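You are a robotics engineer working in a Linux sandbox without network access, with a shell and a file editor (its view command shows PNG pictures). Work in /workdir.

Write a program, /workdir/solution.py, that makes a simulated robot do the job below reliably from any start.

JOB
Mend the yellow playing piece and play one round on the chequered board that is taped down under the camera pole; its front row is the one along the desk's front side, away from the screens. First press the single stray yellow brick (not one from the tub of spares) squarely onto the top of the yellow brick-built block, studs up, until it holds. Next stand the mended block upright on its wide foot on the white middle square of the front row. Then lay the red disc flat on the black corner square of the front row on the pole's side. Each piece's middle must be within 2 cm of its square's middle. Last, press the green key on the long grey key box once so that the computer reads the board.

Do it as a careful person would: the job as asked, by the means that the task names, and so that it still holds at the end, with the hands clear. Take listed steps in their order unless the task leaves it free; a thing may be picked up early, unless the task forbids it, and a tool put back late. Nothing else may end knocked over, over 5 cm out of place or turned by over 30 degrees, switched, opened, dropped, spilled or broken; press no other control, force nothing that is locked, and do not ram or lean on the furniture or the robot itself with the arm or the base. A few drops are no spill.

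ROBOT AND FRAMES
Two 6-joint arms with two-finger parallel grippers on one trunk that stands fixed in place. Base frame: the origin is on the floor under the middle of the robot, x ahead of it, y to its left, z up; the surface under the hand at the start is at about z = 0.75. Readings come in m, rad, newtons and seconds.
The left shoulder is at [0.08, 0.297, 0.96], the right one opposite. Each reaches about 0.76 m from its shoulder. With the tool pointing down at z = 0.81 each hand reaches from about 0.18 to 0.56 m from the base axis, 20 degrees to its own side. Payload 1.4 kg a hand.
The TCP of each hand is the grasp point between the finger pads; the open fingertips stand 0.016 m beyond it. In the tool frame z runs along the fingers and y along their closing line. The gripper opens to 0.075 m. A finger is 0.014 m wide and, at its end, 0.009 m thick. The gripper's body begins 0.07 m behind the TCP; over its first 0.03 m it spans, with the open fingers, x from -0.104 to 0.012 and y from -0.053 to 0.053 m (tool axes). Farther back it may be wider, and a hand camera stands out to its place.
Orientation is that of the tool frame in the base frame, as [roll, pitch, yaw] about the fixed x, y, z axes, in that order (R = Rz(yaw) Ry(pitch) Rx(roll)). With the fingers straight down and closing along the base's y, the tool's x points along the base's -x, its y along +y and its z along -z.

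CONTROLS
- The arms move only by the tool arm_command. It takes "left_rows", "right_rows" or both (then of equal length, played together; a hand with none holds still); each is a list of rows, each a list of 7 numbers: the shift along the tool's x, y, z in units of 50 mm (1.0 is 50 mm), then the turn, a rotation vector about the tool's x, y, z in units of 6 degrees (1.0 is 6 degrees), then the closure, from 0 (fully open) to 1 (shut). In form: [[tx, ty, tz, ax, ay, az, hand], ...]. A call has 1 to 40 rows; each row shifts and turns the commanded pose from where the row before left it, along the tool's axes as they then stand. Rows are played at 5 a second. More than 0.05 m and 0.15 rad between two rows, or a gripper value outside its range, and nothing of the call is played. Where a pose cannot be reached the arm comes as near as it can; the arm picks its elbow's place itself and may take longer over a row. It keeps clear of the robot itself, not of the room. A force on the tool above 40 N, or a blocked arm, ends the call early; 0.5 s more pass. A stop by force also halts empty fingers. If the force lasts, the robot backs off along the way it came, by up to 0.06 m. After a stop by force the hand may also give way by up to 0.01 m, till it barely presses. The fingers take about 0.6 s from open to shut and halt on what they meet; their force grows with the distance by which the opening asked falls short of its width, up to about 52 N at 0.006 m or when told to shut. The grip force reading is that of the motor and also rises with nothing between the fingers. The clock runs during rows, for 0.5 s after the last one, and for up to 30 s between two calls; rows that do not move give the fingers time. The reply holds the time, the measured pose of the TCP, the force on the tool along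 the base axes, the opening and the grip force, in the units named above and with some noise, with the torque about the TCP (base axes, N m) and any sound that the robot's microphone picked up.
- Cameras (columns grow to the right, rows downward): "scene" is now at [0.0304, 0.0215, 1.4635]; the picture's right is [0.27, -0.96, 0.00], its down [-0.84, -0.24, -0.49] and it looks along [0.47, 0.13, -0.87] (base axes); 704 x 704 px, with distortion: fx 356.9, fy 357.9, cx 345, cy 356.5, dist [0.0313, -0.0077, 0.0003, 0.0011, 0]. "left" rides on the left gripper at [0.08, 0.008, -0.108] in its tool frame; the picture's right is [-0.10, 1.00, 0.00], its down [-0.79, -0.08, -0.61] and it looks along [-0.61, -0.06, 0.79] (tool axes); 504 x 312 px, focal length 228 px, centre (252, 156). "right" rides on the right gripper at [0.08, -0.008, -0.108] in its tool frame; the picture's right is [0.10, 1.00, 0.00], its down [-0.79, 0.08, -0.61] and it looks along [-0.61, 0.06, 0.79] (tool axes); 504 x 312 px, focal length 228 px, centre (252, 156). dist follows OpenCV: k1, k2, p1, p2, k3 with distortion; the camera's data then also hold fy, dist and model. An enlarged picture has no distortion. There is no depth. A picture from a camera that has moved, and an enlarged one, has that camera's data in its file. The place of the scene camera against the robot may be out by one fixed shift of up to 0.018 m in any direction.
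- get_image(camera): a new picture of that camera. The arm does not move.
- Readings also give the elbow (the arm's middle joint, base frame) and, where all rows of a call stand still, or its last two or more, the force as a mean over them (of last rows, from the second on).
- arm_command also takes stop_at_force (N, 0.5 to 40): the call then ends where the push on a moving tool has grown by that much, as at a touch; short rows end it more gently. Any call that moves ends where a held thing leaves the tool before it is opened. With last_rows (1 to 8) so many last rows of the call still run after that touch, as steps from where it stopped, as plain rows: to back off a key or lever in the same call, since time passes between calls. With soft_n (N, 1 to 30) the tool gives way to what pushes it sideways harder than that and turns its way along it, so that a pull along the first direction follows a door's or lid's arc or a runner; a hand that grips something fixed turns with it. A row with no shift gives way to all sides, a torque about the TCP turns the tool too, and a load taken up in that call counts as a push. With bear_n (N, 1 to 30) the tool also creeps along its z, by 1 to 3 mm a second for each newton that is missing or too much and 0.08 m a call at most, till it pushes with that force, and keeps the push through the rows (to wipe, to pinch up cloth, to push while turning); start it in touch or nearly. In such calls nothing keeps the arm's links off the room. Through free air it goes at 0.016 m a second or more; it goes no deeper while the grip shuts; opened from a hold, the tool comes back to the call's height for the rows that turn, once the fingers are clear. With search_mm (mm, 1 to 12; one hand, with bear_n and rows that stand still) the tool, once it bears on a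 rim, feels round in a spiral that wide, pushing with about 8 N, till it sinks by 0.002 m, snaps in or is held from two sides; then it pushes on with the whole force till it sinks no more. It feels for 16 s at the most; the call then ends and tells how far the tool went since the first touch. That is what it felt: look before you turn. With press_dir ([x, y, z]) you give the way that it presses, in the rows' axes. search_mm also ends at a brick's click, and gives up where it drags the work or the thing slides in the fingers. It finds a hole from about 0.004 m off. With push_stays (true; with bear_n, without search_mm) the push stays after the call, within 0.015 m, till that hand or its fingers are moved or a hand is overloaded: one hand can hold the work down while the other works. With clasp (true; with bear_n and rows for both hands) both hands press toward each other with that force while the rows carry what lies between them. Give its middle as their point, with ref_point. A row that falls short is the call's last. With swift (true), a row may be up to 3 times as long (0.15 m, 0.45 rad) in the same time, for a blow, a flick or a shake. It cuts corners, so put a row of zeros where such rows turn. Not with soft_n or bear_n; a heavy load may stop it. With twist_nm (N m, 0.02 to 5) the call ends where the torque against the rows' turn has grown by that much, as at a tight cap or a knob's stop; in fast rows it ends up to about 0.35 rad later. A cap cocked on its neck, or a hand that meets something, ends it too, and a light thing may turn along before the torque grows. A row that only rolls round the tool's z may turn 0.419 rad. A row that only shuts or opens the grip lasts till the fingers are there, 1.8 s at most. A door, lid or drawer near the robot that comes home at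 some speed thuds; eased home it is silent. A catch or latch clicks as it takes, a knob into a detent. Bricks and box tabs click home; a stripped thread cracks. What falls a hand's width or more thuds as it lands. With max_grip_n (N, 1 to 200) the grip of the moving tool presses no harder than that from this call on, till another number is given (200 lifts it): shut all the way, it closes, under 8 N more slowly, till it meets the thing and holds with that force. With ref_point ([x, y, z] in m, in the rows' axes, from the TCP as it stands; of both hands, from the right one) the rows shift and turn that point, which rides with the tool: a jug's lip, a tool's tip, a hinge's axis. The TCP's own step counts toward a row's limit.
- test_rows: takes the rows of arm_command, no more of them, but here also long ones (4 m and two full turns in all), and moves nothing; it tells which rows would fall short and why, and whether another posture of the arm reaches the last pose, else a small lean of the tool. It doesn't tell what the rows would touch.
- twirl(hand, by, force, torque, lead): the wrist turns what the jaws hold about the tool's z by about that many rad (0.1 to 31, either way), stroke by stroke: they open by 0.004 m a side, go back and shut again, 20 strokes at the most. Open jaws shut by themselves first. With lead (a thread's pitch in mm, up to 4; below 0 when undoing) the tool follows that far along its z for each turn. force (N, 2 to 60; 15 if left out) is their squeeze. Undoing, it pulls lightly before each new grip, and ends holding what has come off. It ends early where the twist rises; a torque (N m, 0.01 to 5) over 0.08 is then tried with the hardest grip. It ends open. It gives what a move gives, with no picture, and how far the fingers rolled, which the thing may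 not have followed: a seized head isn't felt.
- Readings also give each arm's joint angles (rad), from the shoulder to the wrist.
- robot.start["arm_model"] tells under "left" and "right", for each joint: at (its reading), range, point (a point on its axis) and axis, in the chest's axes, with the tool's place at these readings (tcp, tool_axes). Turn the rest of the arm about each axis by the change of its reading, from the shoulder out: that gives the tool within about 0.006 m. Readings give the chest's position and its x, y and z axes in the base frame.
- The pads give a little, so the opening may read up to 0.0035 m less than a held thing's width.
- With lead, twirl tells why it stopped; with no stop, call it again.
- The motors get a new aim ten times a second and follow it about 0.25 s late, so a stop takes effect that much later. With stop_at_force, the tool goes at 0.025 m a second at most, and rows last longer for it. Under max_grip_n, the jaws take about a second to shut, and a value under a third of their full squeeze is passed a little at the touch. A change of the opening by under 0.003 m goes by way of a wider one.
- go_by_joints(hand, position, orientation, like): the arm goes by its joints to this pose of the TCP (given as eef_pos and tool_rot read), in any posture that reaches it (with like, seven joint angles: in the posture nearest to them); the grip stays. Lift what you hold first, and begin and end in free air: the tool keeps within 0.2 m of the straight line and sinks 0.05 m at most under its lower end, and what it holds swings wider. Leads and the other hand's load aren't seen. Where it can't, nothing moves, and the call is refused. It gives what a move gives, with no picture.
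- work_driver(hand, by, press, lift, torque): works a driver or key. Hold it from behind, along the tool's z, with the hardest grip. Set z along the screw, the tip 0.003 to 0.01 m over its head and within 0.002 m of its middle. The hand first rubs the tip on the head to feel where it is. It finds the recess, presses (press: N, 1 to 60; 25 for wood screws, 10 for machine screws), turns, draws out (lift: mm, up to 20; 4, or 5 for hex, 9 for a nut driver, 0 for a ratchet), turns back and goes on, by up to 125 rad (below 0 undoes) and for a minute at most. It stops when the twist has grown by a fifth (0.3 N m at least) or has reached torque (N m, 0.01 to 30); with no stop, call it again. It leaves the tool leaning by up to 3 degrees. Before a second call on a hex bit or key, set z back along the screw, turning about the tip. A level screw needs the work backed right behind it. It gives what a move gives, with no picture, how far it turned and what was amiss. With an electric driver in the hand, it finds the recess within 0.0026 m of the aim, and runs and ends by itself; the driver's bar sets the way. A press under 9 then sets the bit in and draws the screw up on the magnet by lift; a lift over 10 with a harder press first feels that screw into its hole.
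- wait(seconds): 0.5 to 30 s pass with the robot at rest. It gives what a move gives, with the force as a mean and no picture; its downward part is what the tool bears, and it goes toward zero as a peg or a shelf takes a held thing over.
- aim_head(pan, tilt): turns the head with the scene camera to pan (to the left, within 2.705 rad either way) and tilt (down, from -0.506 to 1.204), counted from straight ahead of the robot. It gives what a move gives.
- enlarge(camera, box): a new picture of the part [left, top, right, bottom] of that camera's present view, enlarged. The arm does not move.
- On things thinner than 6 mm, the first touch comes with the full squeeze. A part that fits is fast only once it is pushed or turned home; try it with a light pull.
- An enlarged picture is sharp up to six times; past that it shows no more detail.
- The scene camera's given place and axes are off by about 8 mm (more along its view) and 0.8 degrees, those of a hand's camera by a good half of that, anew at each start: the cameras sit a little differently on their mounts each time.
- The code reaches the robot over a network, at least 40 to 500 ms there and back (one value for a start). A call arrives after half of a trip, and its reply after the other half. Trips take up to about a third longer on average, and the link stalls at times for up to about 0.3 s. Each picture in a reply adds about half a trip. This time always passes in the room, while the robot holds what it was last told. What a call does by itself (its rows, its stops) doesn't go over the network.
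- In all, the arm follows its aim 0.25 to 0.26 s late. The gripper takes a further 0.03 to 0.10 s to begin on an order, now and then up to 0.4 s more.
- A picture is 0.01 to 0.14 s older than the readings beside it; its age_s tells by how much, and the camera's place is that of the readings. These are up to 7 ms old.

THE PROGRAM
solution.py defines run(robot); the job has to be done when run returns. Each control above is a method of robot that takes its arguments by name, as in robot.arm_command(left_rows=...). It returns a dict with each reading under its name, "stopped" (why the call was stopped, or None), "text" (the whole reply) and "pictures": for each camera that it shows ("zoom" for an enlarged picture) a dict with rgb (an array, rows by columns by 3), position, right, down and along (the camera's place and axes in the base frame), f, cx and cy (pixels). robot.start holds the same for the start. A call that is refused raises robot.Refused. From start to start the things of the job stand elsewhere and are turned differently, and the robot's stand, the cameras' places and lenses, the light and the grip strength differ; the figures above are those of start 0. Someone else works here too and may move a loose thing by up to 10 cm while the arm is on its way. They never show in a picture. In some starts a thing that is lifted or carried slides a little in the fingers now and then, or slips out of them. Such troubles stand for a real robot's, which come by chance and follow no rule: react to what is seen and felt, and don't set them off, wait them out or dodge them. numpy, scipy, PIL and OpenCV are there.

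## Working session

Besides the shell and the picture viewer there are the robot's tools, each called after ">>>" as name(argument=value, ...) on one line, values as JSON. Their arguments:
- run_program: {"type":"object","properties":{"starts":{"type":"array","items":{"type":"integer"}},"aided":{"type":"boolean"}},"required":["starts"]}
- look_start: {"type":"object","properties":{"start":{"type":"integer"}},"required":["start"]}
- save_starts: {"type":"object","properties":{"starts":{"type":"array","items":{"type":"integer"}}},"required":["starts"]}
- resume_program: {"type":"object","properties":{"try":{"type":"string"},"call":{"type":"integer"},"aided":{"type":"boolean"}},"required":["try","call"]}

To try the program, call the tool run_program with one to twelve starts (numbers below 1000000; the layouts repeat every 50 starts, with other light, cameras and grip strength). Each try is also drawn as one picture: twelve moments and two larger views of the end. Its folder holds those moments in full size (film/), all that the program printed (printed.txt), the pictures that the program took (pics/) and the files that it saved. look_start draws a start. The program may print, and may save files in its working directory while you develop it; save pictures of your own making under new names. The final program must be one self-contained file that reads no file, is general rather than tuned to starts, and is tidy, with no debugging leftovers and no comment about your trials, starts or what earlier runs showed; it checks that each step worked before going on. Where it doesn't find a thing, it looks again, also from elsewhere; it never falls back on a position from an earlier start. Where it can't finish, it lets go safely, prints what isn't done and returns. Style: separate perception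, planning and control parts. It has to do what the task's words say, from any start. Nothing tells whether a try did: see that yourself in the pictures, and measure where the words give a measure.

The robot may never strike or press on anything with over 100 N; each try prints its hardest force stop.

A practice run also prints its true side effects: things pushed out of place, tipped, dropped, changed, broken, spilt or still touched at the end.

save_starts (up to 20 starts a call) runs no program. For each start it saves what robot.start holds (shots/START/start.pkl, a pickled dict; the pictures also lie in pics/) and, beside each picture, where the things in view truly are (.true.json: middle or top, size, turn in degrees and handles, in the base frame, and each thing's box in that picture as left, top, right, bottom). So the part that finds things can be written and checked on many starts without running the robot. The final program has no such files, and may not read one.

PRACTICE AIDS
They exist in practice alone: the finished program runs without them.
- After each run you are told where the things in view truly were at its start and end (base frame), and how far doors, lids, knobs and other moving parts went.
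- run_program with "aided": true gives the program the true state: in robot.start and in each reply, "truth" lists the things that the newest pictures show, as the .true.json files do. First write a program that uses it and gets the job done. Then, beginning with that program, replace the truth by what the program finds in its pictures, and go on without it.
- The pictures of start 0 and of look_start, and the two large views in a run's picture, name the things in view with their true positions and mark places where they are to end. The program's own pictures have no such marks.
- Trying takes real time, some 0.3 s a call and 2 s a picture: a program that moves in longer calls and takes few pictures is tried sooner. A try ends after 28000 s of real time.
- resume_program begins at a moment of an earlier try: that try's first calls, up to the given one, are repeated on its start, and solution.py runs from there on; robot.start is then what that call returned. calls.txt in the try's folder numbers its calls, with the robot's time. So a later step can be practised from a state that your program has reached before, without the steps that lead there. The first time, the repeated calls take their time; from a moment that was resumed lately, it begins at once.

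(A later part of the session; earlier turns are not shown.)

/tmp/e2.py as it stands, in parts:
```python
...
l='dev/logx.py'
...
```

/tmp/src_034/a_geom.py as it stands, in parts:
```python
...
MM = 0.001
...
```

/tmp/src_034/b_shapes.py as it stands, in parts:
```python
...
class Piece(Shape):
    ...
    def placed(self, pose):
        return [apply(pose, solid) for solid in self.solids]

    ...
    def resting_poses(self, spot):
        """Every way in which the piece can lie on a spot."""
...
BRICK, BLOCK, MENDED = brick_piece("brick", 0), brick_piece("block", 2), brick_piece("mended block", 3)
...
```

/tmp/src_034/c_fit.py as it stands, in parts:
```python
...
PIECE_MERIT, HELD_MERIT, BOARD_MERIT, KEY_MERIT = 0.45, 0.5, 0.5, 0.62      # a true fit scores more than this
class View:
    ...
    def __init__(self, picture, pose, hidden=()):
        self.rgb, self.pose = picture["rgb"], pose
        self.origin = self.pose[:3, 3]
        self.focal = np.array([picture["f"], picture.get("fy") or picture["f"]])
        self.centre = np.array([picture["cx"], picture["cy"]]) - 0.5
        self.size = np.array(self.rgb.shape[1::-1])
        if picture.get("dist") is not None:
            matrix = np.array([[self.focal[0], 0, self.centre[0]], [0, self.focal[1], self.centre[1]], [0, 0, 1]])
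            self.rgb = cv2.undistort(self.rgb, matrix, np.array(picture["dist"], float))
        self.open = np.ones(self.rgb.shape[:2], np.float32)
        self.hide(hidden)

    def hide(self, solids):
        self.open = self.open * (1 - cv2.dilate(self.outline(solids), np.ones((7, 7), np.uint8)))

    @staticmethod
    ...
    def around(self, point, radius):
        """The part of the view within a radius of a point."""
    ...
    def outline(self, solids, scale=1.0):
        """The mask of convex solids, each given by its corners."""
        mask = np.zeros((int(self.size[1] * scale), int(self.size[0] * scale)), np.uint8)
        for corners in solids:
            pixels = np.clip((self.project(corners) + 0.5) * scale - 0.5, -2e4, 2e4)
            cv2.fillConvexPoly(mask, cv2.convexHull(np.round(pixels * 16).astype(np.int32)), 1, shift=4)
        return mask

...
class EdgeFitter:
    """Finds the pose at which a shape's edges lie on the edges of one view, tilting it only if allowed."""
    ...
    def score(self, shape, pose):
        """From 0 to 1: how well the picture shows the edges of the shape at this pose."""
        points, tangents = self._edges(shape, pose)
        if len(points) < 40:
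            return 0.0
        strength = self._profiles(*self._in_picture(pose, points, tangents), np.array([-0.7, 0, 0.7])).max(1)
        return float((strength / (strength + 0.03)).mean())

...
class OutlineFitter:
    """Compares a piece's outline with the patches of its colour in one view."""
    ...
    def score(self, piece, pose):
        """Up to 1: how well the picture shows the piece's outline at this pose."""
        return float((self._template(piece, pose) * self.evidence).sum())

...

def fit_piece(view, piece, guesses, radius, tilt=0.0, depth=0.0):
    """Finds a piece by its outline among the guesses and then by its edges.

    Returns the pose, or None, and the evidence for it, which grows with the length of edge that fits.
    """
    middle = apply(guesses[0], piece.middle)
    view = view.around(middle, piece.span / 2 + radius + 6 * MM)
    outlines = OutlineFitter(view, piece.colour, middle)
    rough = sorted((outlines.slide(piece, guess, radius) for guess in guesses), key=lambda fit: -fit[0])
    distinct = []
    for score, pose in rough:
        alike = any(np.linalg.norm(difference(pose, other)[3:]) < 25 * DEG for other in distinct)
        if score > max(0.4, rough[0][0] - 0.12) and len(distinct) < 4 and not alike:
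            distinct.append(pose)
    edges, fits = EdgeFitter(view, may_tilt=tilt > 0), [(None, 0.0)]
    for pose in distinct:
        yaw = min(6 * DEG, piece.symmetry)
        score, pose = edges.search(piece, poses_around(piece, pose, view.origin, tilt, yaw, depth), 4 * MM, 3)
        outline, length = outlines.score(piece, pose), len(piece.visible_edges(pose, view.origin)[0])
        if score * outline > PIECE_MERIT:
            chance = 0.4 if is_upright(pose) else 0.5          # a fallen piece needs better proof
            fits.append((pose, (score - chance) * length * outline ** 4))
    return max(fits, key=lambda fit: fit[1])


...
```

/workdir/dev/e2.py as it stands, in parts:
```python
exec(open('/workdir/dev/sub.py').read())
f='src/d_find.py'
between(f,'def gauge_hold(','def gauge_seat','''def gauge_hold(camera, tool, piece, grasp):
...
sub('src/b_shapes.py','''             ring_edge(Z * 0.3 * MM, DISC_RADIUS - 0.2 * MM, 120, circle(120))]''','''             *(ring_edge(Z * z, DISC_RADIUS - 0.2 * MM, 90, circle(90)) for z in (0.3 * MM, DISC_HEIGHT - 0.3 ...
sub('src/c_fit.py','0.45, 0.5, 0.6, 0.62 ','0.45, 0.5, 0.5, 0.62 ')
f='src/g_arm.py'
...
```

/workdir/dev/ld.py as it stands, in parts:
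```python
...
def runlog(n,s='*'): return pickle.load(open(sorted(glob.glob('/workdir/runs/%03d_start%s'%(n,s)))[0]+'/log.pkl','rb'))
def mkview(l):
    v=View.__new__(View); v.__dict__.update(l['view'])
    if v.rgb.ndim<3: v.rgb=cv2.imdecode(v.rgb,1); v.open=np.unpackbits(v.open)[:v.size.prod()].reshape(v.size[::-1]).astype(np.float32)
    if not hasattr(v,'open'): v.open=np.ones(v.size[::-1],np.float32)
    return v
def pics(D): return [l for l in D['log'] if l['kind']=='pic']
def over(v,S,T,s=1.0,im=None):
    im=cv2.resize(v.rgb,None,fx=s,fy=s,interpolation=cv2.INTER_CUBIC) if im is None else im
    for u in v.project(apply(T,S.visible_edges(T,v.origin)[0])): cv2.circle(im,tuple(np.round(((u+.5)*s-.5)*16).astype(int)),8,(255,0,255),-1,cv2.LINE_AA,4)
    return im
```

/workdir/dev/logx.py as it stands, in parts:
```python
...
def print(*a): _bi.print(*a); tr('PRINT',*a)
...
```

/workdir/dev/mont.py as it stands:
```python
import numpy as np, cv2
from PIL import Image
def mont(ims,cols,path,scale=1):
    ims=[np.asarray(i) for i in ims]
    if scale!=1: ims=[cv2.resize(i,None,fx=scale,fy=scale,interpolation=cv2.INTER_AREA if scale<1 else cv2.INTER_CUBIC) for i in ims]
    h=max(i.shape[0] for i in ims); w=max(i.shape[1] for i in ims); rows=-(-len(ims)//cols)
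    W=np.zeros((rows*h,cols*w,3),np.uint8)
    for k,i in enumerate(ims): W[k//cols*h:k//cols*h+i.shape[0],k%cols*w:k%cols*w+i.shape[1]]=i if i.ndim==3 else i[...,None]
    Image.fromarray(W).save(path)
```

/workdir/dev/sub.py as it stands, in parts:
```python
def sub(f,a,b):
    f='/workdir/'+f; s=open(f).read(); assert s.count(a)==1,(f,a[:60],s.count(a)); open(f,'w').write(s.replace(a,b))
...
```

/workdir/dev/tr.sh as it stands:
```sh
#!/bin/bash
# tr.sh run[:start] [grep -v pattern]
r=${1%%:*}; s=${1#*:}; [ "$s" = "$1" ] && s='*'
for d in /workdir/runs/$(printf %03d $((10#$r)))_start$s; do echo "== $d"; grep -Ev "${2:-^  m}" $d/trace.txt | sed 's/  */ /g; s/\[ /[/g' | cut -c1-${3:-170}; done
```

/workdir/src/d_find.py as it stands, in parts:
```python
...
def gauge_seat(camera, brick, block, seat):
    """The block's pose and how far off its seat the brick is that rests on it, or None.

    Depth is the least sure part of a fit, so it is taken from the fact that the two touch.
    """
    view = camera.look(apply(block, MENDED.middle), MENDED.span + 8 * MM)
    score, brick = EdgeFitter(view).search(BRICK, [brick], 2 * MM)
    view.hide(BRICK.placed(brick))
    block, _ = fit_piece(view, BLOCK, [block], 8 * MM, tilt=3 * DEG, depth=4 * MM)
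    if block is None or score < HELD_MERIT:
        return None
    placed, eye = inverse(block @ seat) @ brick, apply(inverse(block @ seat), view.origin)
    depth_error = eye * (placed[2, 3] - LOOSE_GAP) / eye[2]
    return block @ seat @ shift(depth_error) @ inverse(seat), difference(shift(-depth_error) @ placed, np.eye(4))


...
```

>>> run_program(starts=[23,8,17,10,3,12,26,31])

```text
start 23: the program ran to its end; ended at 428 s after 255 calls; force stops 0; side effects: none; picture: runs/040_start23/film.png
truly, at the start (base frame, m): middle brick middle [0.333, 0.13, 0.774], turned -110.0 degrees; block middle [0.326, 0.133, 0.755], turned -110.0 degrees; front centre square top [0.629, 0.113, 0.753], turned -90.0 degrees; disc middle [0.345, -0.139, 0.753], turned 92.0 degrees; front right square top [0.629, 0.055, 0.753], turned -90.0 degrees; read key middle [0.649, -0.194, 0.782], slid to -0.0 (shut 0.0, open 0.002); lower brick middle [0.333, 0.13, 0.764], turned -110.0 degrees; foot brick middle [0.341, 0.127, 0.755], turned -110.0 degrees; top brick middle [0.42, 0.18, 0.755], turned -90.0 degrees; hint key middle [0.649, -0.228, 0.781], slid to -0.0 (shut 0.0, open 0.002); new key middle [0.649, -0.262, 0.781], slid to -0.0 (shut 0.0, open 0.002); key box middle [0.645, -0.27, 0.765], turned -90.0 degrees; save key middle [0.649, -0.296, 0.781], slid to -0.0 (shut 0.0, open 0.002); white wire middle [0.65, 0.45, 0.754]; level dial middle [0.647, -0.34, 0.788], turned to 0.0 degrees (shut 0.0, open 70.0)
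truly, at the end (base frame, m): middle brick middle [0.628, 0.117, 0.777], turned -105.0 degrees; block middle [0.621, 0.119, 0.758], turned -105.0 degrees; front centre square top [0.629, 0.113, 0.753], turned -90.0 degrees; disc middle [0.632, 0.049, 0.756], turned -172.0 degrees; front right square top [0.629, 0.055, 0.753], turned -90.0 degrees; read key middle [0.649, -0.194, 0.782], slid to -0.0 (shut 0.0, open 0.002); level dial middle [0.647, -0.34, 0.788], turned to 0.0 degrees (shut 0.0, open 70.0); save key middle [0.649, -0.296, 0.781], slid to -0.0 (shut 0.0, open 0.002); new key middle [0.649, -0.262, 0.781], slid to -0.0 (shut 0.0, open 0.002); key box middle [0.645, -0.27, 0.765], turned -90.0 degrees
truly, parts that move: read key slides from 0 (shut) to 2 (open) mm: -0 at the start, -0 to 1.5 on the way, -0 at the end; hint key slides from 0 (shut) to 2 (open) mm: -0 at the start, -0 to -0 on the way, -0 at the end; new key slides from 0 (shut) to 2 (open) mm: -0 at the start, -0 to -0 on the way, -0 at the end; save key slides from 0 (shut) to 2 (open) mm: -0 at the start, -0 to -0 on the way, -0 at the end; level dial turns from 0 (shut) to 70 (open) degrees: 0 at the start, 0 to 0 on the way, 0 at the end; camera shutter slides from 0 (shut) to 22 (open) mm: 22 at the start, 22 to 22 on the way, 22 at the end; upright monitor power key slides from 0 (shut) to 2 (open) mm: -0 at the start, -0 to -0 on the way, -0 at the end; brighter key slides from 0 (shut) to 2 (open) mm: -0 at the start, -0 to -0 on the way, -0 at the end
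SCENARIO loose+slipme40@23
INJECT loose
Setback: injected
t143 press<press_home snap 
INJECT slipme40
t207 travel<carry_over  injected slip
Setback: injected slip
t410 sink<tap click 
All steps are done.

start 8: the program ran to its end; ended at 1919 s after 858 calls; force stops 0; side effects: none; picture: runs/040_start8/film.png
truly, at the start (base frame, m): middle brick middle [0.401, 0.035, 0.774], turned 83.0 degrees; block middle [0.409, 0.034, 0.755], turned 83.0 degrees; front centre square top [0.529, 0.063, 0.753], turned -90.0 degrees; disc middle [0.375, -0.052, 0.753], turned 91.0 degrees; front right square top [0.529, 0.005, 0.753], turned -90.0 degrees; read key middle [0.549, -0.244, 0.782], slid to -0.0 (shut 0.0, open 0.002); top brick middle [0.32, 0.13, 0.755], turned -90.0 degrees; lower brick middle [0.401, 0.035, 0.764], turned 83.0 degrees; foot brick middle [0.393, 0.036, 0.755], turned 83.0 degrees; hint key middle [0.549, -0.278, 0.781], slid to -0.0 (shut 0.0, open 0.002); key box middle [0.545, -0.32, 0.765], turned -90.0 degrees; save key middle [0.549, -0.346, 0.781], slid to -0.0 (shut 0.0, open 0.002); level dial middle [0.547, -0.39, 0.788], turned to 0.0 degrees (shut 0.0, open 70.0); camera lead middle [0.709, -0.226, 1.079]; white wire middle [0.55, 0.4, 0.754]; camera shutter middle [0.573, 0.041, 1.225], slid to 0.022 (shut 0.0, open 0.022)
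truly, at the end (base frame, m): middle brick middle [0.401, 0.035, 0.774], turned 83.0 degrees; block middle [0.409, 0.034, 0.755], turned 83.0 degrees; front centre square top [0.529, 0.063, 0.753], turned -90.0 degrees; disc middle [0.375, -0.052, 0.753], turned 91.0 degrees; front right square top [0.529, 0.005, 0.753], turned -90.0 degrees; read key middle [0.549, -0.244, 0.782], slid to -0.0 (shut 0.0, open 0.002); level dial middle [0.547, -0.39, 0.788], turned to 0.0 degrees (shut 0.0, open 70.0); save key middle [0.549, -0.346, 0.781], slid to -0.0 (shut 0.0, open 0.002); new key middle [0.549, -0.312, 0.781], slid to -0.0 (shut 0.0, open 0.002); key box middle [0.545, -0.32, 0.765], turned -90.0 degrees; hint key middle [0.549, -0.278, 0.781], slid to -0.0 (shut 0.0, open 0.002); white wire middle [0.55, 0.4, 0.754]; red wire middle [0.589, 0.418, 0.754]; piece tray middle [0.575, -0.535, 0.761], turned -90.0 degrees; computer mouse middle [0.52, 0.635, 0.769], turned -82.0 degrees; top brick middle [0.403, 0.026, 0.784], turned -102.0 degrees
truly, parts that move: read key slides from 0 (shut) to 2 (open) mm: -0 at the start, -0 to -0 on the way, -0 at the end; hint key slides from 0 (shut) to 2 (open) mm: -0 at the start, -0 to -0 on the way, -0 at the end; save key slides from 0 (shut) to 2 (open) mm: -0 at the start, -0 to -0 on the way, -0 at the end; level dial turns from 0 (shut) to 70 (open) degrees: 0 at the start, 0 to 0 on the way, 0 at the end; camera shutter slides from 0 (shut) to 22 (open) mm: 22 at the start, 22 to 22 on the way, 22 at the end; new key slides from 0 (shut) to 2 (open) mm: -0 at the start, -0 to -0 on the way, -0 at the end
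SCENARIO slipbr95@8
INJECT slipbr95
t64 travel<carry_over  injected slip
Setback: injected slip
Setback: not all of the pieces were found
Setback: not all of the pieces were found
Setback: not all of the pieces were found
Setback: not all of the pieces were found
Setback: not all of the pieces were found
Setback: not all of the pieces were found
Setback: not all of the pieces were found
Setback: not all of the pieces were found
Setback: not all of the pieces were found
Setback: not all of the pieces were found
Setback: not all of the pieces were found
Setback: not all of the pieces were found
Setback: not all of the pieces were found
Setback: not all of the pieces were found
Setback: not all of the pieces were found
Setback: not all of the pieces were found
Setback: not all of the pieces were found
Setback: not all of the pieces were found
Setback: not all of the pieces were found
Setback: not all of the pieces were found
Setback: not all of the pieces were found
Setback: not all of the pieces were found
Setback: not all of the pieces were found
Not done: press the brick onto the block; stand the block on its square; lay the disc on its square; press the green key

start 17: the program ran to its end; ended at 734 s after 386 calls; force stops 0; side effects: none; picture: runs/040_start17/film.png
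truly, at the start (base frame, m): middle brick middle [0.236, 0.126, 0.774], turned 166.0 degrees; block middle [0.238, 0.134, 0.755], turned 166.0 degrees; front centre square top [0.529, 0.113, 0.753], turned -90.0 degrees; disc middle [0.354, -0.123, 0.753], turned 170.0 degrees; front right square top [0.529, 0.055, 0.753], turned -90.0 degrees; read key middle [0.549, -0.194, 0.782], slid to -0.0 (shut 0.0, open 0.002); top brick middle [0.32, 0.18, 0.755], turned -90.0 degrees; lower brick middle [0.236, 0.126, 0.764], turned 166.0 degrees; foot brick middle [0.234, 0.118, 0.755], turned 166.0 degrees; hint key middle [0.549, -0.228, 0.781], slid to -0.0 (shut 0.0, open 0.002); new key middle [0.549, -0.262, 0.781], slid to -0.0 (shut 0.0, open 0.002); key box middle [0.545, -0.27, 0.765], turned -90.0 degrees; save key middle [0.549, -0.296, 0.781], slid to -0.0 (shut 0.0, open 0.002); camera shutter middle [0.573, 0.091, 1.225], slid to 0.022 (shut 0.0, open 0.022); level dial middle [0.547, -0.34, 0.788], turned to 0.0 degrees (shut 0.0, open 70.0); white wire middle [0.55, 0.451, 0.754]
truly, at the end (base frame, m): middle brick middle [0.529, 0.116, 0.777], turned -106.0 degrees; block middle [0.521, 0.119, 0.758], turned -106.0 degrees; front centre square top [0.529, 0.113, 0.753], turned -90.0 degrees; disc middle [0.531, 0.053, 0.756], turned 170.0 degrees; front right square top [0.529, 0.055, 0.753], turned -90.0 degrees; read key middle [0.549, -0.194, 0.782], slid to -0.0 (shut 0.0, open 0.002); level dial middle [0.547, -0.34, 0.788], turned to 0.0 degrees (shut 0.0, open 70.0); save key middle [0.549, -0.296, 0.781], slid to -0.0 (shut 0.0, open 0.002); new key middle [0.549, -0.262, 0.781], slid to -0.0 (shut 0.0, open 0.002); key box middle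 [0.545, -0.27, 0.765], turned -90.0 degrees; white wire middle [0.55, 0.451, 0.754]; hint key middle [0.549, -0.228, 0.781], slid to -0.0 (shut 0.0, open 0.002); piece tray middle [0.575, -0.485, 0.761], turned -90.0 degrees; red wire middle [0.589, 0.468, 0.754]; top brick middle [0.529, 0.116, 0.787], turned -106.0 degrees; lower brick middle [0.529, 0.116, 0.768], turned -106.0 degrees
truly, parts that move: read key slides from 0 (shut) to 2 (open) mm: -0 at the start, -0 to 1.5 on the way, -0 at the end; hint key slides from 0 (shut) to 2 (open) mm: -0 at the start, -0 to -0 on the way, -0 at the end; new key slides from 0 (shut) to 2 (open) mm: -0 at the start, -0 to -0 on the way, -0 at the end; save key slides from 0 (shut) to 2 (open) mm: -0 at the start, -0 to -0 on the way, -0 at the end; camera shutter slides from 0 (shut) to 22 (open) mm: 22 at the start, 22 to 22 on the way, 22 at the end; level dial turns from 0 (shut) to 70 (open) degrees: 0 at the start, 0 to 0 on the way, 0 at the end; wide monitor power key slides from 0 (shut) to 2 (open) mm: -0 at the start, -0 to -0 on the way, -0 at the end; upright monitor power key slides from 0 (shut) to 2 (open) mm: -0 at the start, -0 to -0 on the way, -0 at the end
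SCENARIO tipbr55@17
INJECT tipbr55
Setback: injected
t470 press<press_home snap 
t713 sink<tap click 
All steps are done.

start 10: the program ran to its end; ended at 390 s after 261 calls; force stops 0; side effects: none; picture: runs/040_start10/film.png
truly, at the start (base frame, m): middle brick middle [0.248, 0.031, 0.774], turned -116.0 degrees; block middle [0.241, 0.034, 0.755], turned -116.0 degrees; front centre square top [0.529, 0.063, 0.753], turned -90.0 degrees; disc middle [0.431, -0.277, 0.753], turned 160.0 degrees; front right square top [0.529, 0.005, 0.753], turned -90.0 degrees; read key middle [0.549, -0.244, 0.782], slid to -0.0 (shut 0.0, open 0.002); top brick middle [0.32, 0.13, 0.755], turned -90.0 degrees; lower brick middle [0.248, 0.031, 0.764], turned -116.0 degrees; foot brick middle [0.255, 0.027, 0.755], turned -116.0 degrees; hint key middle [0.549, -0.278, 0.781], slid to -0.0 (shut 0.0, open 0.002); new key middle [0.549, -0.312, 0.781], slid to -0.0 (shut 0.0, open 0.002); key box middle [0.545, -0.32, 0.765], turned -90.0 degrees; save key middle [0.549, -0.346, 0.781], slid to -0.0 (shut 0.0, open 0.002); level dial middle [0.547, -0.39, 0.788], turned to 0.0 degrees (shut 0.0, open 70.0); camera shutter middle [0.573, 0.041, 1.225], slid to 0.022 (shut 0.0, open 0.022); camera lead middle [0.709, -0.226, 1.079]
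truly, at the end (base frame, m): middle brick middle [0.527, 0.065, 0.777], turned -30.0 degrees; block middle [0.523, 0.058, 0.758], turned -30.0 degrees; front centre square top [0.529, 0.063, 0.753], turned -90.0 degrees; disc middle [0.531, 0.002, 0.756], turned -117.0 degrees; front right square top [0.529, 0.005, 0.753], turned -90.0 degrees; read key middle [0.549, -0.244, 0.782], slid to -0.0 (shut 0.0, open 0.002); level dial middle [0.547, -0.39, 0.788], turned to 0.0 degrees (shut 0.0, open 70.0); save key middle [0.549, -0.346, 0.781], slid to -0.0 (shut 0.0, open 0.002); new key middle [0.549, -0.312, 0.781], slid to -0.0 (shut 0.0, open 0.002); key box middle [0.545, -0.32, 0.765], turned -90.0 degrees; hint key middle [0.549, -0.278, 0.781], slid to -0.0 (shut 0.0, open 0.002); white wire middle [0.55, 0.4, 0.754]; red wire middle [0.589, 0.418, 0.754]; piece tray middle [0.575, -0.535, 0.761], turned -90.0 degrees; computer mouse middle [0.52, 0.635, 0.769], turned -82.0 degrees
truly, parts that move: read key slides from 0 (shut) to 2 (open) mm: -0 at the start, -0 to 1.5 on the way, -0 at the end; hint key slides from 0 (shut) to 2 (open) mm: -0 at the start, -0 to -0 on the way, -0 at the end; new key slides from 0 (shut) to 2 (open) mm: -0 at the start, -0 to -0 on the way, -0 at the end; save key slides from 0 (shut) to 2 (open) mm: -0 at the start, -0 to -0 on the way, -0 at the end; level dial turns from 0 (shut) to 70 (open) degrees: 0 at the start, 0 to 0 on the way, 0 at the end; camera shutter slides from 0 (shut) to 22 (open) mm: 22 at the start, 22 to 22 on the way, 22 at the end; wide monitor power key slides from 0 (shut) to 2 (open) mm: -0 at the start, -0 to -0 on the way, -0 at the end
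SCENARIO hang+slipdi95@10
t68 press<press_home snap 
INJECT hang
Setback: injected
INJECT slipdi95
t273 travel<carry_over  injected slip
Setback: injected slip
t374 sink<tap click 
All steps are done.

start 3: the program ran to its end; ended at 1876 s after 939 calls; force stops 0; side effects: none; picture: runs/040_start3/film.png
truly, at the start (base frame, m): middle brick middle [0.264, 0.198, 0.774], turned -85.0 degrees; block middle [0.256, 0.197, 0.755], turned -85.0 degrees; front centre square top [0.529, 0.163, 0.753], turned -90.0 degrees; disc middle [0.29, -0.208, 0.753], turned -113.0 degrees; front right square top [0.529, 0.105, 0.753], turned -90.0 degrees; read key middle [0.549, -0.144, 0.782], slid to -0.0 (shut 0.0, open 0.002); lower brick middle [0.264, 0.198, 0.764], turned -85.0 degrees; top brick middle [0.32, 0.23, 0.755], turned -90.0 degrees; foot brick middle [0.272, 0.199, 0.755], turned -85.0 degrees; camera shutter middle [0.573, 0.141, 1.225], slid to 0.022 (shut 0.0, open 0.022); hint key middle [0.549, -0.178, 0.781], slid to -0.0 (shut 0.0, open 0.002); new key middle [0.549, -0.212, 0.781], slid to -0.0 (shut 0.0, open 0.002); key box middle [0.545, -0.22, 0.765], turned -90.0 degrees; save key middle [0.549, -0.246, 0.781], slid to -0.0 (shut 0.0, open 0.002); level dial middle [0.547, -0.29, 0.788], turned to 0.0 degrees (shut 0.0, open 70.0); white wire middle [0.55, 0.5, 0.754]
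truly, at the end (base frame, m): middle brick middle [0.264, 0.198, 0.774], turned -85.0 degrees; block middle [0.256, 0.197, 0.755], turned -85.0 degrees; front centre square top [0.529, 0.163, 0.753], turned -90.0 degrees; disc middle [0.29, -0.208, 0.753], turned -113.0 degrees; front right square top [0.529, 0.105, 0.753], turned -90.0 degrees; read key middle [0.549, -0.144, 0.782], slid to -0.0 (shut 0.0, open 0.002); top brick middle [0.27, 0.188, 0.784], turned -81.0 degrees; lower brick middle [0.264, 0.198, 0.764], turned -85.0 degrees; level dial middle [0.547, -0.29, 0.788], turned to 0.0 degrees (shut 0.0, open 70.0); save key middle [0.549, -0.246, 0.781], slid to -0.0 (shut 0.0, open 0.002); new key middle [0.549, -0.212, 0.781], slid to -0.0 (shut 0.0, open 0.002); key box middle [0.545, -0.22, 0.765], turned -90.0 degrees; piece tray middle [0.575, -0.435, 0.761], turned -90.0 degrees; hint key middle [0.549, -0.178, 0.781], slid to -0.0 (shut 0.0, open 0.002); white wire middle [0.55, 0.5, 0.754]; kitchen scale middle [0.57, -0.62, 0.759], turned -90.0 degrees
truly, parts that move: read key slides from 0 (shut) to 2 (open) mm: -0 at the start, -0 to -0 on the way, -0 at the end; camera shutter slides from 0 (shut) to 22 (open) mm: 22 at the start, 22 to 22 on the way, 22 at the end; hint key slides from 0 (shut) to 2 (open) mm: -0 at the start, -0 to -0 on the way, -0 at the end; new key slides from 0 (shut) to 2 (open) mm: -0 at the start, -0 to -0 on the way, -0 at the end; save key slides from 0 (shut) to 2 (open) mm: -0 at the start, -0 to -0 on the way, -0 at the end; level dial turns from 0 (shut) to 70 (open) degrees: 0 at the start, 0 to 0 on the way, 0 at the end
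SCENARIO slipbr90@3
INJECT slipbr90
t55 travel<carry_over  injected slip
Setback: injected slip
Setback: not all of the pieces were found
Setback: not all of the pieces were found
Setback: not all of the pieces were found
Setback: not all of the pieces were found
Setback: not all of the pieces were found
Setback: not all of the pieces were found
Setback: not all of the pieces were found
Setback: not all of the pieces were found
Setback: not all of the pieces were found
Setback: not all of the pieces were found
Setback: not all of the pieces were found
Setback: not all of the pieces were found
Setback: not all of the pieces were found
Setback: not all of the pieces were found
Setback: not all of the pieces were found
Setback: not all of the pieces were found
Setback: not all of the pieces were found
Setback: not all of the pieces were found
Setback: not all of the pieces were found
Setback: not all of the pieces were found
Setback: not all of the pieces were found
Setback: not all of the pieces were found
Setback: not all of the pieces were found
Not done: press the brick onto the block; stand the block on its square; lay the disc on its square; press the green key

start 12: the program ran to its end; ended at 486 s after 245 calls; force stops 0; side effects: none; picture: runs/040_start12/film.png
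truly, at the start (base frame, m): middle brick middle [0.339, 0.013, 0.774], turned 179.0 degrees; block middle [0.339, 0.021, 0.755], turned 179.0 degrees; front centre square top [0.479, 0.063, 0.753], turned -90.0 degrees; disc middle [0.305, -0.185, 0.753], turned -78.0 degrees; front right square top [0.479, 0.005, 0.753], turned -90.0 degrees; read key middle [0.499, -0.244, 0.782], slid to -0.0 (shut 0.0, open 0.002); top brick middle [0.27, 0.13, 0.755], turned -90.0 degrees; lower brick middle [0.339, 0.013, 0.764], turned 179.0 degrees; foot brick middle [0.339, 0.005, 0.755], turned 179.0 degrees; hint key middle [0.499, -0.278, 0.781], slid to -0.0 (shut 0.0, open 0.002); new key middle [0.499, -0.312, 0.781], slid to -0.0 (shut 0.0, open 0.002); camera shutter middle [0.523, 0.041, 1.225], slid to 0.022 (shut 0.0, open 0.022); key box middle [0.495, -0.32, 0.765], turned -90.0 degrees; save key middle [0.499, -0.346, 0.781], slid to -0.0 (shut 0.0, open 0.002); level dial middle [0.497, -0.39, 0.788], turned to 0.0 degrees (shut 0.0, open 70.0); camera lead middle [0.659, -0.226, 1.079]
truly, at the end (base frame, m): middle brick middle [0.481, 0.066, 0.777], turned 60.0 degrees; block middle [0.488, 0.062, 0.758], turned 60.0 degrees; front centre square top [0.479, 0.063, 0.753], turned -90.0 degrees; disc middle [0.478, 0.003, 0.756], turned -34.0 degrees; front right square top [0.479, 0.005, 0.753], turned -90.0 degrees; read key middle [0.499, -0.244, 0.782], slid to -0.0 (shut 0.0, open 0.002); level dial middle [0.497, -0.39, 0.788], turned to 0.0 degrees (shut 0.0, open 70.0); save key middle [0.499, -0.346, 0.781], slid to -0.0 (shut 0.0, open 0.002); new key middle [0.499, -0.312, 0.781], slid to -0.0 (shut 0.0, open 0.002); key box middle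 [0.495, -0.32, 0.765], turned -90.0 degrees; hint key middle [0.499, -0.278, 0.781], slid to -0.0 (shut 0.0, open 0.002); white wire middle [0.5, 0.4, 0.754]; red wire middle [0.539, 0.418, 0.754]; piece tray middle [0.525, -0.535, 0.761], turned -90.0 degrees; blue data plug middle [0.619, 0.359, 0.758], turned -62.0 degrees; top brick middle [0.481, 0.066, 0.787], turned -120.0 degrees
truly, parts that move: read key slides from 0 (shut) to 2 (open) mm: -0 at the start, -0 to 1.5 on the way, -0 at the end; hint key slides from 0 (shut) to 2 (open) mm: -0 at the start, -0 to -0 on the way, -0 at the end; new key slides from 0 (shut) to 2 (open) mm: -0 at the start, -0 to -0 on the way, -0 at the end; camera shutter slides from 0 (shut) to 22 (open) mm: 22 at the start, 22 to 22 on the way, 22 at the end; save key slides from 0 (shut) to 2 (open) mm: -0 at the start, -0 to -0 on the way, -0 at the end; level dial turns from 0 (shut) to 70 (open) degrees: 0 at the start, 0 to 0 on the way, 0 at the end; wide monitor power key slides from 0 (shut) to 2 (open) mm: -0 at the start, -0 to -0 on the way, -0 at the end
SCENARIO slipme90@12
t96 press<press_home snap 
INJECT slipme90
t176 travel<carry_over  injected slip
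Setback: injected slip
t320 travel<carry_over  stopped in row 22 (right hand): the held thing left the tool; the commanded pose
Setback: stopped in row 22 (right hand): the held thing left the tool; the commanded pose is now the measured one
t466 sink<tap click 
All steps are done.

start 26: the program ran to its end; ended at 399 s after 239 calls; force stops 0; side effects: none; picture: runs/040_start26/film.png
truly, at the start (base frame, m): middle brick middle [0.435, 0.031, 0.774], turned -101.0 degrees; block middle [0.427, 0.033, 0.755], turned -101.0 degrees; front centre square top [0.579, 0.163, 0.753], turned -90.0 degrees; disc middle [0.332, -0.163, 0.753], turned -1.0 degrees; front right square top [0.579, 0.105, 0.753], turned -90.0 degrees; read key middle [0.599, -0.144, 0.782], slid to -0.0 (shut 0.0, open 0.002); top brick middle [0.37, 0.23, 0.755], turned -90.0 degrees; lower brick middle [0.435, 0.031, 0.764], turned -101.0 degrees; camera shutter middle [0.623, 0.141, 1.225], slid to 0.022 (shut 0.0, open 0.022); hint key middle [0.599, -0.178, 0.781], slid to -0.0 (shut 0.0, open 0.002); new key middle [0.599, -0.212, 0.781], slid to -0.0 (shut 0.0, open 0.002); white wire middle [0.6, 0.501, 0.754]; key box middle [0.595, -0.22, 0.765], turned -90.0 degrees; save key middle [0.599, -0.246, 0.781], slid to -0.0 (shut 0.0, open 0.002)
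truly, at the end (base frame, m): middle brick middle [0.578, 0.167, 0.777], turned -104.0 degrees; block middle [0.57, 0.169, 0.758], turned -104.0 degrees; front centre square top [0.579, 0.163, 0.753], turned -90.0 degrees; disc middle [0.58, 0.102, 0.756], turned -30.0 degrees; front right square top [0.579, 0.105, 0.753], turned -90.0 degrees; read key middle [0.599, -0.144, 0.782], slid to -0.0 (shut 0.0, open 0.002); level dial middle [0.597, -0.29, 0.788], turned to 0.0 degrees (shut 0.0, open 70.0); save key middle [0.599, -0.246, 0.781], slid to -0.0 (shut 0.0, open 0.002); white wire middle [0.6, 0.501, 0.754]; top brick middle [0.578, 0.167, 0.787], turned -104.0 degrees; new key middle [0.599, -0.212, 0.781], slid to -0.0 (shut 0.0, open 0.002); key box middle [0.595, -0.22, 0.765], turned -90.0 degrees; piece tray middle [0.625, -0.435, 0.761], turned -90.0 degrees; lower brick middle [0.578, 0.167, 0.768], turned -104.0 degrees; hint key middle [0.599, -0.178, 0.781], slid to -0.0 (shut 0.0, open 0.002); foot brick middle [0.586, 0.165, 0.758], turned -104.0 degrees
truly, parts that move: read key slides from 0 (shut) to 2 (open) mm: -0 at the start, -0 to 1.5 on the way, -0 at the end; camera shutter slides from 0 (shut) to 22 (open) mm: 22 at the start, 22 to 22 on the way, 22 at the end; hint key slides from 0 (shut) to 2 (open) mm: -0 at the start, -0 to -0 on the way, -0 at the end; new key slides from 0 (shut) to 2 (open) mm: -0 at the start, -0 to -0 on the way, -0 at the end; save key slides from 0 (shut) to 2 (open) mm: -0 at the start, -0 to -0 on the way, -0 at the end; level dial turns from 0 (shut) to 70 (open) degrees: 0 at the start, 0 to 0 on the way, 0 at the end; wide monitor power key slides from 0 (shut) to 2 (open) mm: -0 at the start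, -0 to -0 on the way, -0 at the end; upright monitor power key slides from 0 (shut) to 2 (open) mm: -0 at the start, -0 to -0 on the way, -0 at the end
SCENARIO loose+slipdi50@26
INJECT loose
Setback: injected
t135 press<press_home snap 
INJECT slipdi50
t269 travel<carry_over  injected slip
Setback: injected slip
t382 sink<tap click 
All steps are done.

start 31: the program ran to its end; ended at 693 s after 382 calls; force stops 0; side effects: none; picture: runs/040_start31/film.png
truly, at the start (base frame, m): middle brick middle [0.297, 0.075, 0.774], turned -15.0 degrees; block middle [0.295, 0.067, 0.755], turned -15.0 degrees; front centre square top [0.579, 0.163, 0.753], turned -90.0 degrees; disc middle [0.367, 0.033, 0.753], turned 47.0 degrees; front right square top [0.579, 0.105, 0.753], turned -90.0 degrees; read key middle [0.599, -0.144, 0.782], slid to -0.0 (shut 0.0, open 0.002); lower brick middle [0.297, 0.075, 0.764], turned -15.0 degrees; foot brick middle [0.299, 0.083, 0.755], turned -15.0 degrees; top brick middle [0.37, 0.23, 0.755], turned -90.0 degrees; hint key middle [0.599, -0.178, 0.781], slid to -0.0 (shut 0.0, open 0.002); new key middle [0.599, -0.212, 0.781], slid to -0.0 (shut 0.0, open 0.002); key box middle [0.595, -0.22, 0.765], turned -90.0 degrees; save key middle [0.599, -0.246, 0.781], slid to -0.0 (shut 0.0, open 0.002); level dial middle [0.597, -0.29, 0.788], turned to 0.0 degrees (shut 0.0, open 70.0); camera shutter middle [0.623, 0.141, 1.225], slid to 0.022 (shut 0.0, open 0.022)
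truly, at the end (base frame, m): middle brick middle [0.576, 0.167, 0.777], turned 75.0 degrees; block middle [0.584, 0.165, 0.758], turned 75.0 degrees; front centre square top [0.579, 0.163, 0.753], turned -90.0 degrees; disc middle [0.576, 0.099, 0.756], turned 33.0 degrees; front right square top [0.579, 0.105, 0.753], turned -90.0 degrees; read key middle [0.599, -0.144, 0.782], slid to -0.0 (shut 0.0, open 0.002); level dial middle [0.597, -0.29, 0.788], turned to 0.0 degrees (shut 0.0, open 70.0); save key middle [0.599, -0.246, 0.781], slid to -0.0 (shut 0.0, open 0.002); new key middle [0.599, -0.212, 0.781], slid to -0.0 (shut 0.0, open 0.002); key box middle [0.595, -0.22, 0.765], turned -90.0 degrees; white wire middle [0.6, 0.501, 0.754]; piece tray middle [0.625, -0.435, 0.761], turned -90.0 degrees; top brick middle [0.576, 0.167, 0.787], turned -105.0 degrees; hint key middle [0.599, -0.178, 0.781], slid to -0.0 (shut 0.0, open 0.002); foot brick middle [0.569, 0.169, 0.758], turned 75.0 degrees; lower brick middle [0.576, 0.167, 0.768], turned 75.0 degrees
truly, parts that move: read key slides from 0 (shut) to 2 (open) mm: -0 at the start, -0 to 1.5 on the way, -0 at the end; hint key slides from 0 (shut) to 2 (open) mm: -0 at the start, -0 to -0 on the way, -0 at the end; new key slides from 0 (shut) to 2 (open) mm: -0 at the start, -0 to -0 on the way, -0 at the end; save key slides from 0 (shut) to 2 (open) mm: -0 at the start, -0 to -0 on the way, -0 at the end; level dial turns from 0 (shut) to 70 (open) degrees: 0 at the start, 0 to 0 on the way, 0 at the end; camera shutter slides from 0 (shut) to 22 (open) mm: 22 at the start, 22 to 22 on the way, 22 at the end; upright monitor power key slides from 0 (shut) to 2 (open) mm: -0 at the start, -0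 to -0 on the way, -0 at the end
SCENARIO slipbr50+hang@31
INJECT slipbr50
t67 travel<carry_over  injected slip
Setback: injected slip
INJECT hang
Setback: injected
t420 press<press_home snap 
t674 sink<tap click 
All steps are done.
```

```bash
cd /workdir; dev/tr.sh 40:8 | sed -n 28,50p; dev/tr.sh 40:3 | sed -n 24,40p; python3 - <<'E'
exec(open('/workdir/dev/ld.py').read())
for s in(8,3):
    print([(l['i'],l['cam'][0]) for l in pics(runlog(40,s))[:60] if any(c[1]=='BLOCK' for c in l['calls'])])
E
```

```text
 p17 find_pieces BRICK NONE ['0.57', '0.59', '0.63', '0.61']
 p17 find_pieces BLOCK NONE ['0.62', '0.44', '0.37', '0.59']
 p17 find_pieces MENDED NONE ['0.50', '0.57']
 p18 find_pieces DISC NONE []
 p19 find_pieces e72 o0.93 up1.0 DISC 0.90 [374.4 -54.8 755.7 -0. -0. -0. ]
explain_fits None
explain_fits None
explain_fits None
explain_fits None
explain_fits None
 p25 find_pieces BRICK NONE ['0.57', '0.68', '0.58', '0.65']
 p25 find_pieces BLOCK NONE ['0.45', '0.61', '0.48', '0.43']
 p25 find_pieces MENDED NONE ['0.52', '0.58', '0.56', '0.57']
 p26 find_pieces e77 o0.97 up1.0 DISC 0.90 [373.2 -49.2 755.8 0. -0. 0. ]
explain_fits None
 p28 find_pieces BRICK NONE ['0.57', '0.62', '0.72', '0.61']
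 p28 find_pieces BLOCK NONE ['0.36', '0.60', '0.51', '0.45']
 p28 find_pieces MENDED NONE ['0.53', '0.49']
 p29 find_pieces e72 o0.96 up1.0 DISC 0.89 [372.5 -59. 756.1 -0. -0. -0. ]
explain_fits None
 p31 find_pieces BRICK NONE ['0.60', '0.58', '0.62', '0.64']
 p31 find_pieces BLOCK NONE ['0.61', '0.53', '0.58', '0.34']
 p31 find_pieces MENDED NONE ['0.52', '0.55']
gauge_hold [2.1 -0.3 -21.4 -0. -0.4 -180. ]
PRINT INJECT slipbr90
PRINT Setback: injected slip
 p16 find_pieces BRICK NONE ['0.63', '0.70', '0.63', '0.69']
 p16 find_pieces BLOCK NONE ['0.48', '0.42', '0.38', '0.55']
 p16 find_pieces MENDED NONE ['0.49', '0.44', '0.39', '0.45']
 p17 find_pieces e76 o0.93 up1.0 DISC 0.90 [287.1 -207.3 758.9 -0. -0. -0. ]
explain_fits None
explain_fits None
explain_fits None
explain_fits None
explain_fits None
 p23 find_pieces BRICK NONE ['0.71', '0.65', '0.68', '0.63']
 p23 find_pieces BLOCK NONE ['0.51', '0.43', '0.45', '0.43']
 p23 find_pieces MENDED NONE ['0.49', '0.48']
 p24 find_pieces DISC NONE []
 p25 find_pieces DISC NONE []
[(7, 's'), (8, 's'), (17, 's'), (25, 's'), (28, 's'), (31, 's'), (34, 's'), (42, 's'), (46, 's'), (49, 's'), (52, 's'), (59, 's')]
[(7, 's'), (8, 's'), (16, 's'), (23, 's'), (30, 's'), (34, 's'), (38, 's'), (45, 's'), (50, 's'), (54, 's'), (58, 's')]
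```

```bash
cd /workdir; cat > dev/t33.py <<'E'
exec(open('/workdir/dev/ld.py').read())
ims=[]
for s,sel in((8,(17,25,28,31)),(3,(16,23,30,34))):
    P=pics(runlog(40,s))
    for i in sel:
        v=mkview(P[i]).around(P[i]['at'][0],0.04); ims.append(cv2.resize(v.rgb[...,::-1],(400,400),interpolation=cv2.INTER_CUBIC))
mont(ims,4,'/workdir/dev/m1.png',1.0)
E
python3 dev/t33.py; cat dev/mont.py
```

```text
import numpy as np, cv2
from PIL import Image
def mont(ims,cols,path,scale=1):
    ims=[np.asarray(i) for i in ims]
    if scale!=1: ims=[cv2.resize(i,None,fx=scale,fy=scale,interpolation=cv2.INTER_AREA if scale<1 else cv2.INTER_CUBIC) for i in ims]
    h=max(i.shape[0] for i in ims); w=max(i.shape[1] for i in ims); rows=-(-len(ims)//cols)
    W=np.zeros((rows*h,cols*w,3),np.uint8)
    for k,i in enumerate(ims): W[k//cols*h:k//cols*h+i.shape[0],k%cols*w:k%cols*w+i.shape[1]]=i if i.ndim==3 else i[...,None]
    Image.fromarray(W).save(path)
```

View /workdir/dev/m1.png

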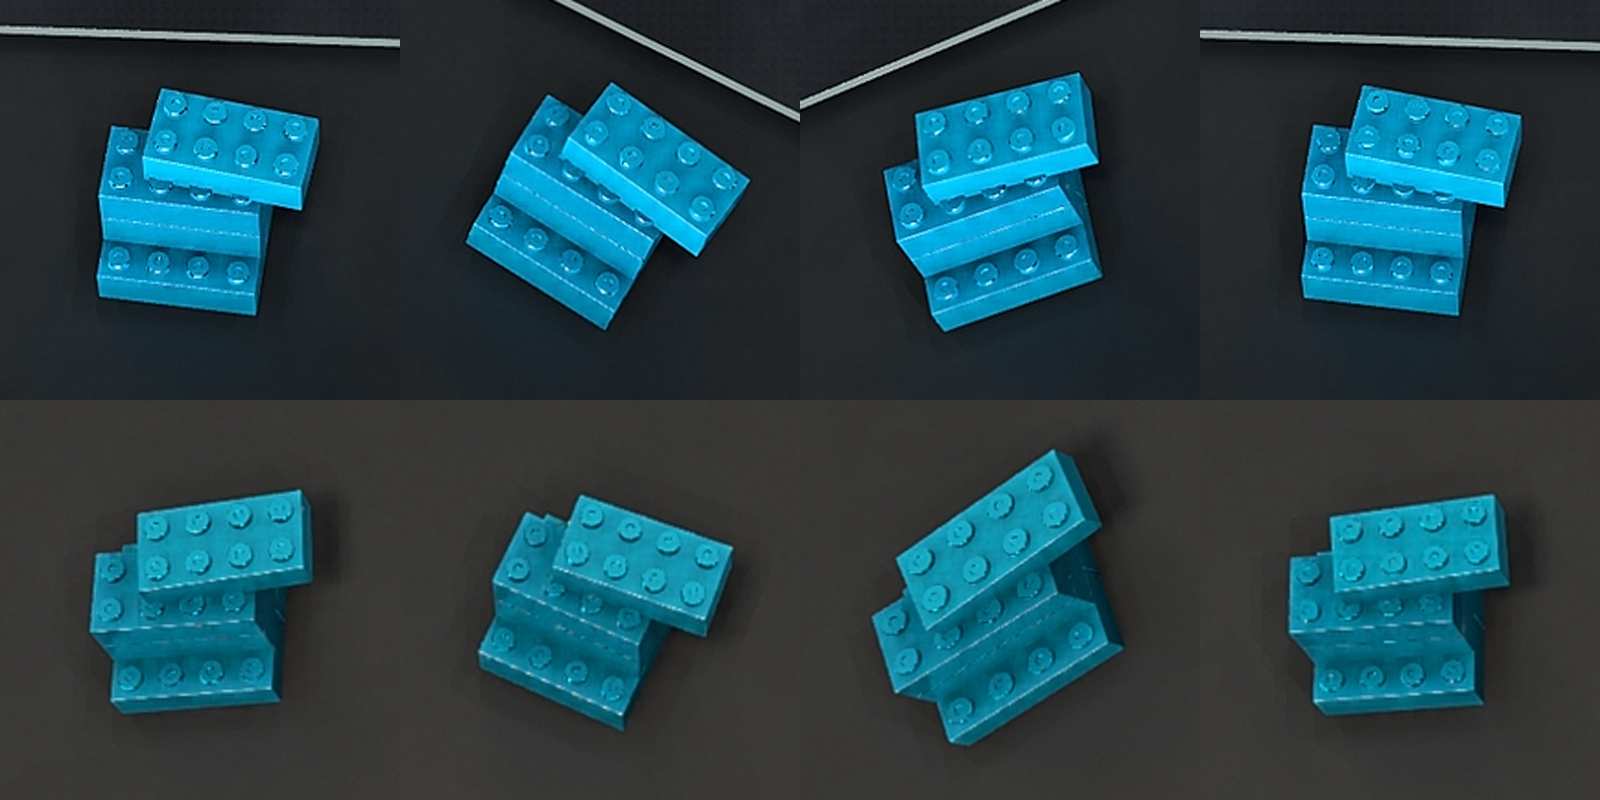

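```bash
cd /workdir; cat > /tmp/e1.py <<'E'
exec(open('/workdir/dev/sub.py').read())
sub('src/c_fit.py','def fit_piece(view, piece, guesses, radius, tilt=0.0, depth=0.0):','def fit_piece(view, piece, guesses, radius, tilt=0.0, depth=0.0, merit=PIECE_MERIT):')
sub('src/c_fit.py','        if score * outline > PIECE_MERIT:','        if score * outline > merit:')
sub('src/c_fit.py','''        self.open = np.ones(self.rgb.shape[:2], np.float32)
        self.hide(hidden)

    def hide(self, solids):
        self.open = self.open * (1 - cv2.dilate(self.outline(solids), np.ones((7, 7), np.uint8)))
''','''        self.open = self._beside(hidden)

    def _beside(self, solids):
        return np.float32(1) - cv2.dilate(self.outline(solids), np.ones((7, 7), np.uint8))

    def without(self, solids):
        """The view with what some solids cover masked as well."""
        view = copy.copy(self)
        view.open = self.open * self._beside(solids)
        return view
''')
sub('src/d_find.py','''    view.hide(BRICK.placed(brick))
    block, _ = fit_piece(view, BLOCK, [block]''','''    block, _ = fit_piece(view.without(BRICK.placed(brick)), BLOCK, [block]''')
E
python3 /tmp/e1.py; cat > dev/t33.py <<'E'
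exec(open('/workdir/dev/ld.py').read())
ims=[]
for s,sel in((8,(17,25,28,31)),(3,(16,23,30,34))):
    P=pics(runlog(40,s))
    for i in sel:
        spot=P[i]['at'][0]; v=mkview(P[i]).around(spot,0.07)
        for order in ((BRICK,BLOCK),(BLOCK,BRICK)):
            t=time.time(); poses={}; out=[]
            for k,piece in enumerate(order*2):
                other=[x for p,T in poses.items() if p is not piece for x in p.placed(T)]
                T,e=fit_piece(v.without(other),piece,piece.resting_poses(spot-Z*10*MM),30*MM,merit=0.3 if k<2 else PIECE_MERIT)
                if T is None: out.append('none'); break
                poses[piece]=T; w=v.without(other); out.append('%s e%.0f s%.2f o%.2f z%.0f'%(piece.name[:2],e,EdgeFitter(w).score(piece,T),OutlineFitter(w,'yellow',spot).score(piece,T),T[2,3]*1e3))
            print(s,i,' | '.join(out),'%.1fs'%(time.time()-t))
            w=v.around(spot,0.04); k=300/w.size[0]; im=None
            for p,T in poses.items(): im=over(w,p,T,k,im)
            ims.append(im if im is not None else cv2.resize(w.rgb,(300,300)))
mont(ims,8,'/workdir/dev/m1.png',0.8)
E
python3 dev/t33.py
```

```text
8 17 br e12 s0.59 o0.62 z753 | bl e53 s0.67 o0.69 z739 | br e32 s0.75 o0.77 z750 | none 5.3s
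8 17 bl e40 s0.62 o0.68 z746 | br e113 s0.77 o0.93 z773 | bl e240 s0.76 o0.95 z746 | br e112 s0.77 o0.93 z773 3.4s
8 25 br e13 s0.57 o0.64 z745 | bl e48 s0.65 o0.67 z742 | br e45 s0.61 o0.83 z790 | bl e49 s0.59 o0.86 z784 3.9s
8 25 bl e39 s0.61 o0.68 z744 | br e106 s0.75 o0.93 z772 | bl e232 s0.75 o0.94 z744 | br e106 s0.75 o0.93 z771 4.0s
8 28 br e16 s0.72 o0.58 z770 | bl e239 s0.74 o0.95 z744 | br e103 s0.75 o0.89 z771 | bl e240 s0.74 o0.95 z744 3.3s
8 28 bl e35 s0.60 o0.67 z743 | br e103 s0.75 o0.89 z771 | bl e240 s0.74 o0.95 z744 | br e103 s0.75 o0.89 z771 2.6s
8 31 br e10 s0.58 o0.61 z749 | bl e37 s0.63 o0.65 z750 | br e44 s0.71 o0.75 z744 | none 2.9s
8 31 bl e39 s0.61 o0.67 z744 | br e109 s0.74 o0.89 z773 | bl e243 s0.75 o0.93 z745 | br e109 s0.74 o0.88 z773 2.1s
3 16 br e15 s0.70 o0.58 z774 | bl e163 s0.65 o0.92 z742 | none 1.5s
3 16 bl e27 s0.55 o0.67 z743 | br e9 s0.60 o0.56 z737 | bl e77 s0.62 o0.79 z740 | none 2.9s
3 23 br e16 s0.71 o0.61 z773 | bl e154 s0.65 o0.93 z747 | none 1.8s
3 23 bl e2 s0.51 o0.69 z780 | br e81 s0.87 o0.86 z771 | bl e156 s0.65 o0.93 z747 | none 3.0s
3 30 br e13 s0.70 o0.57 z771 | bl e170 s0.65 o0.95 z739 | none 2.1s
3 30 none 1.0s
3 34 br e14 s0.70 o0.59 z775 | bl e165 s0.66 o0.93 z743 | none 2.8s
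3 34 bl e28 s0.56 o0.68 z745 | br e8 s0.68 o0.58 z604 | bl e63 s0.60 o0.79 z743 | none 5.4s
```

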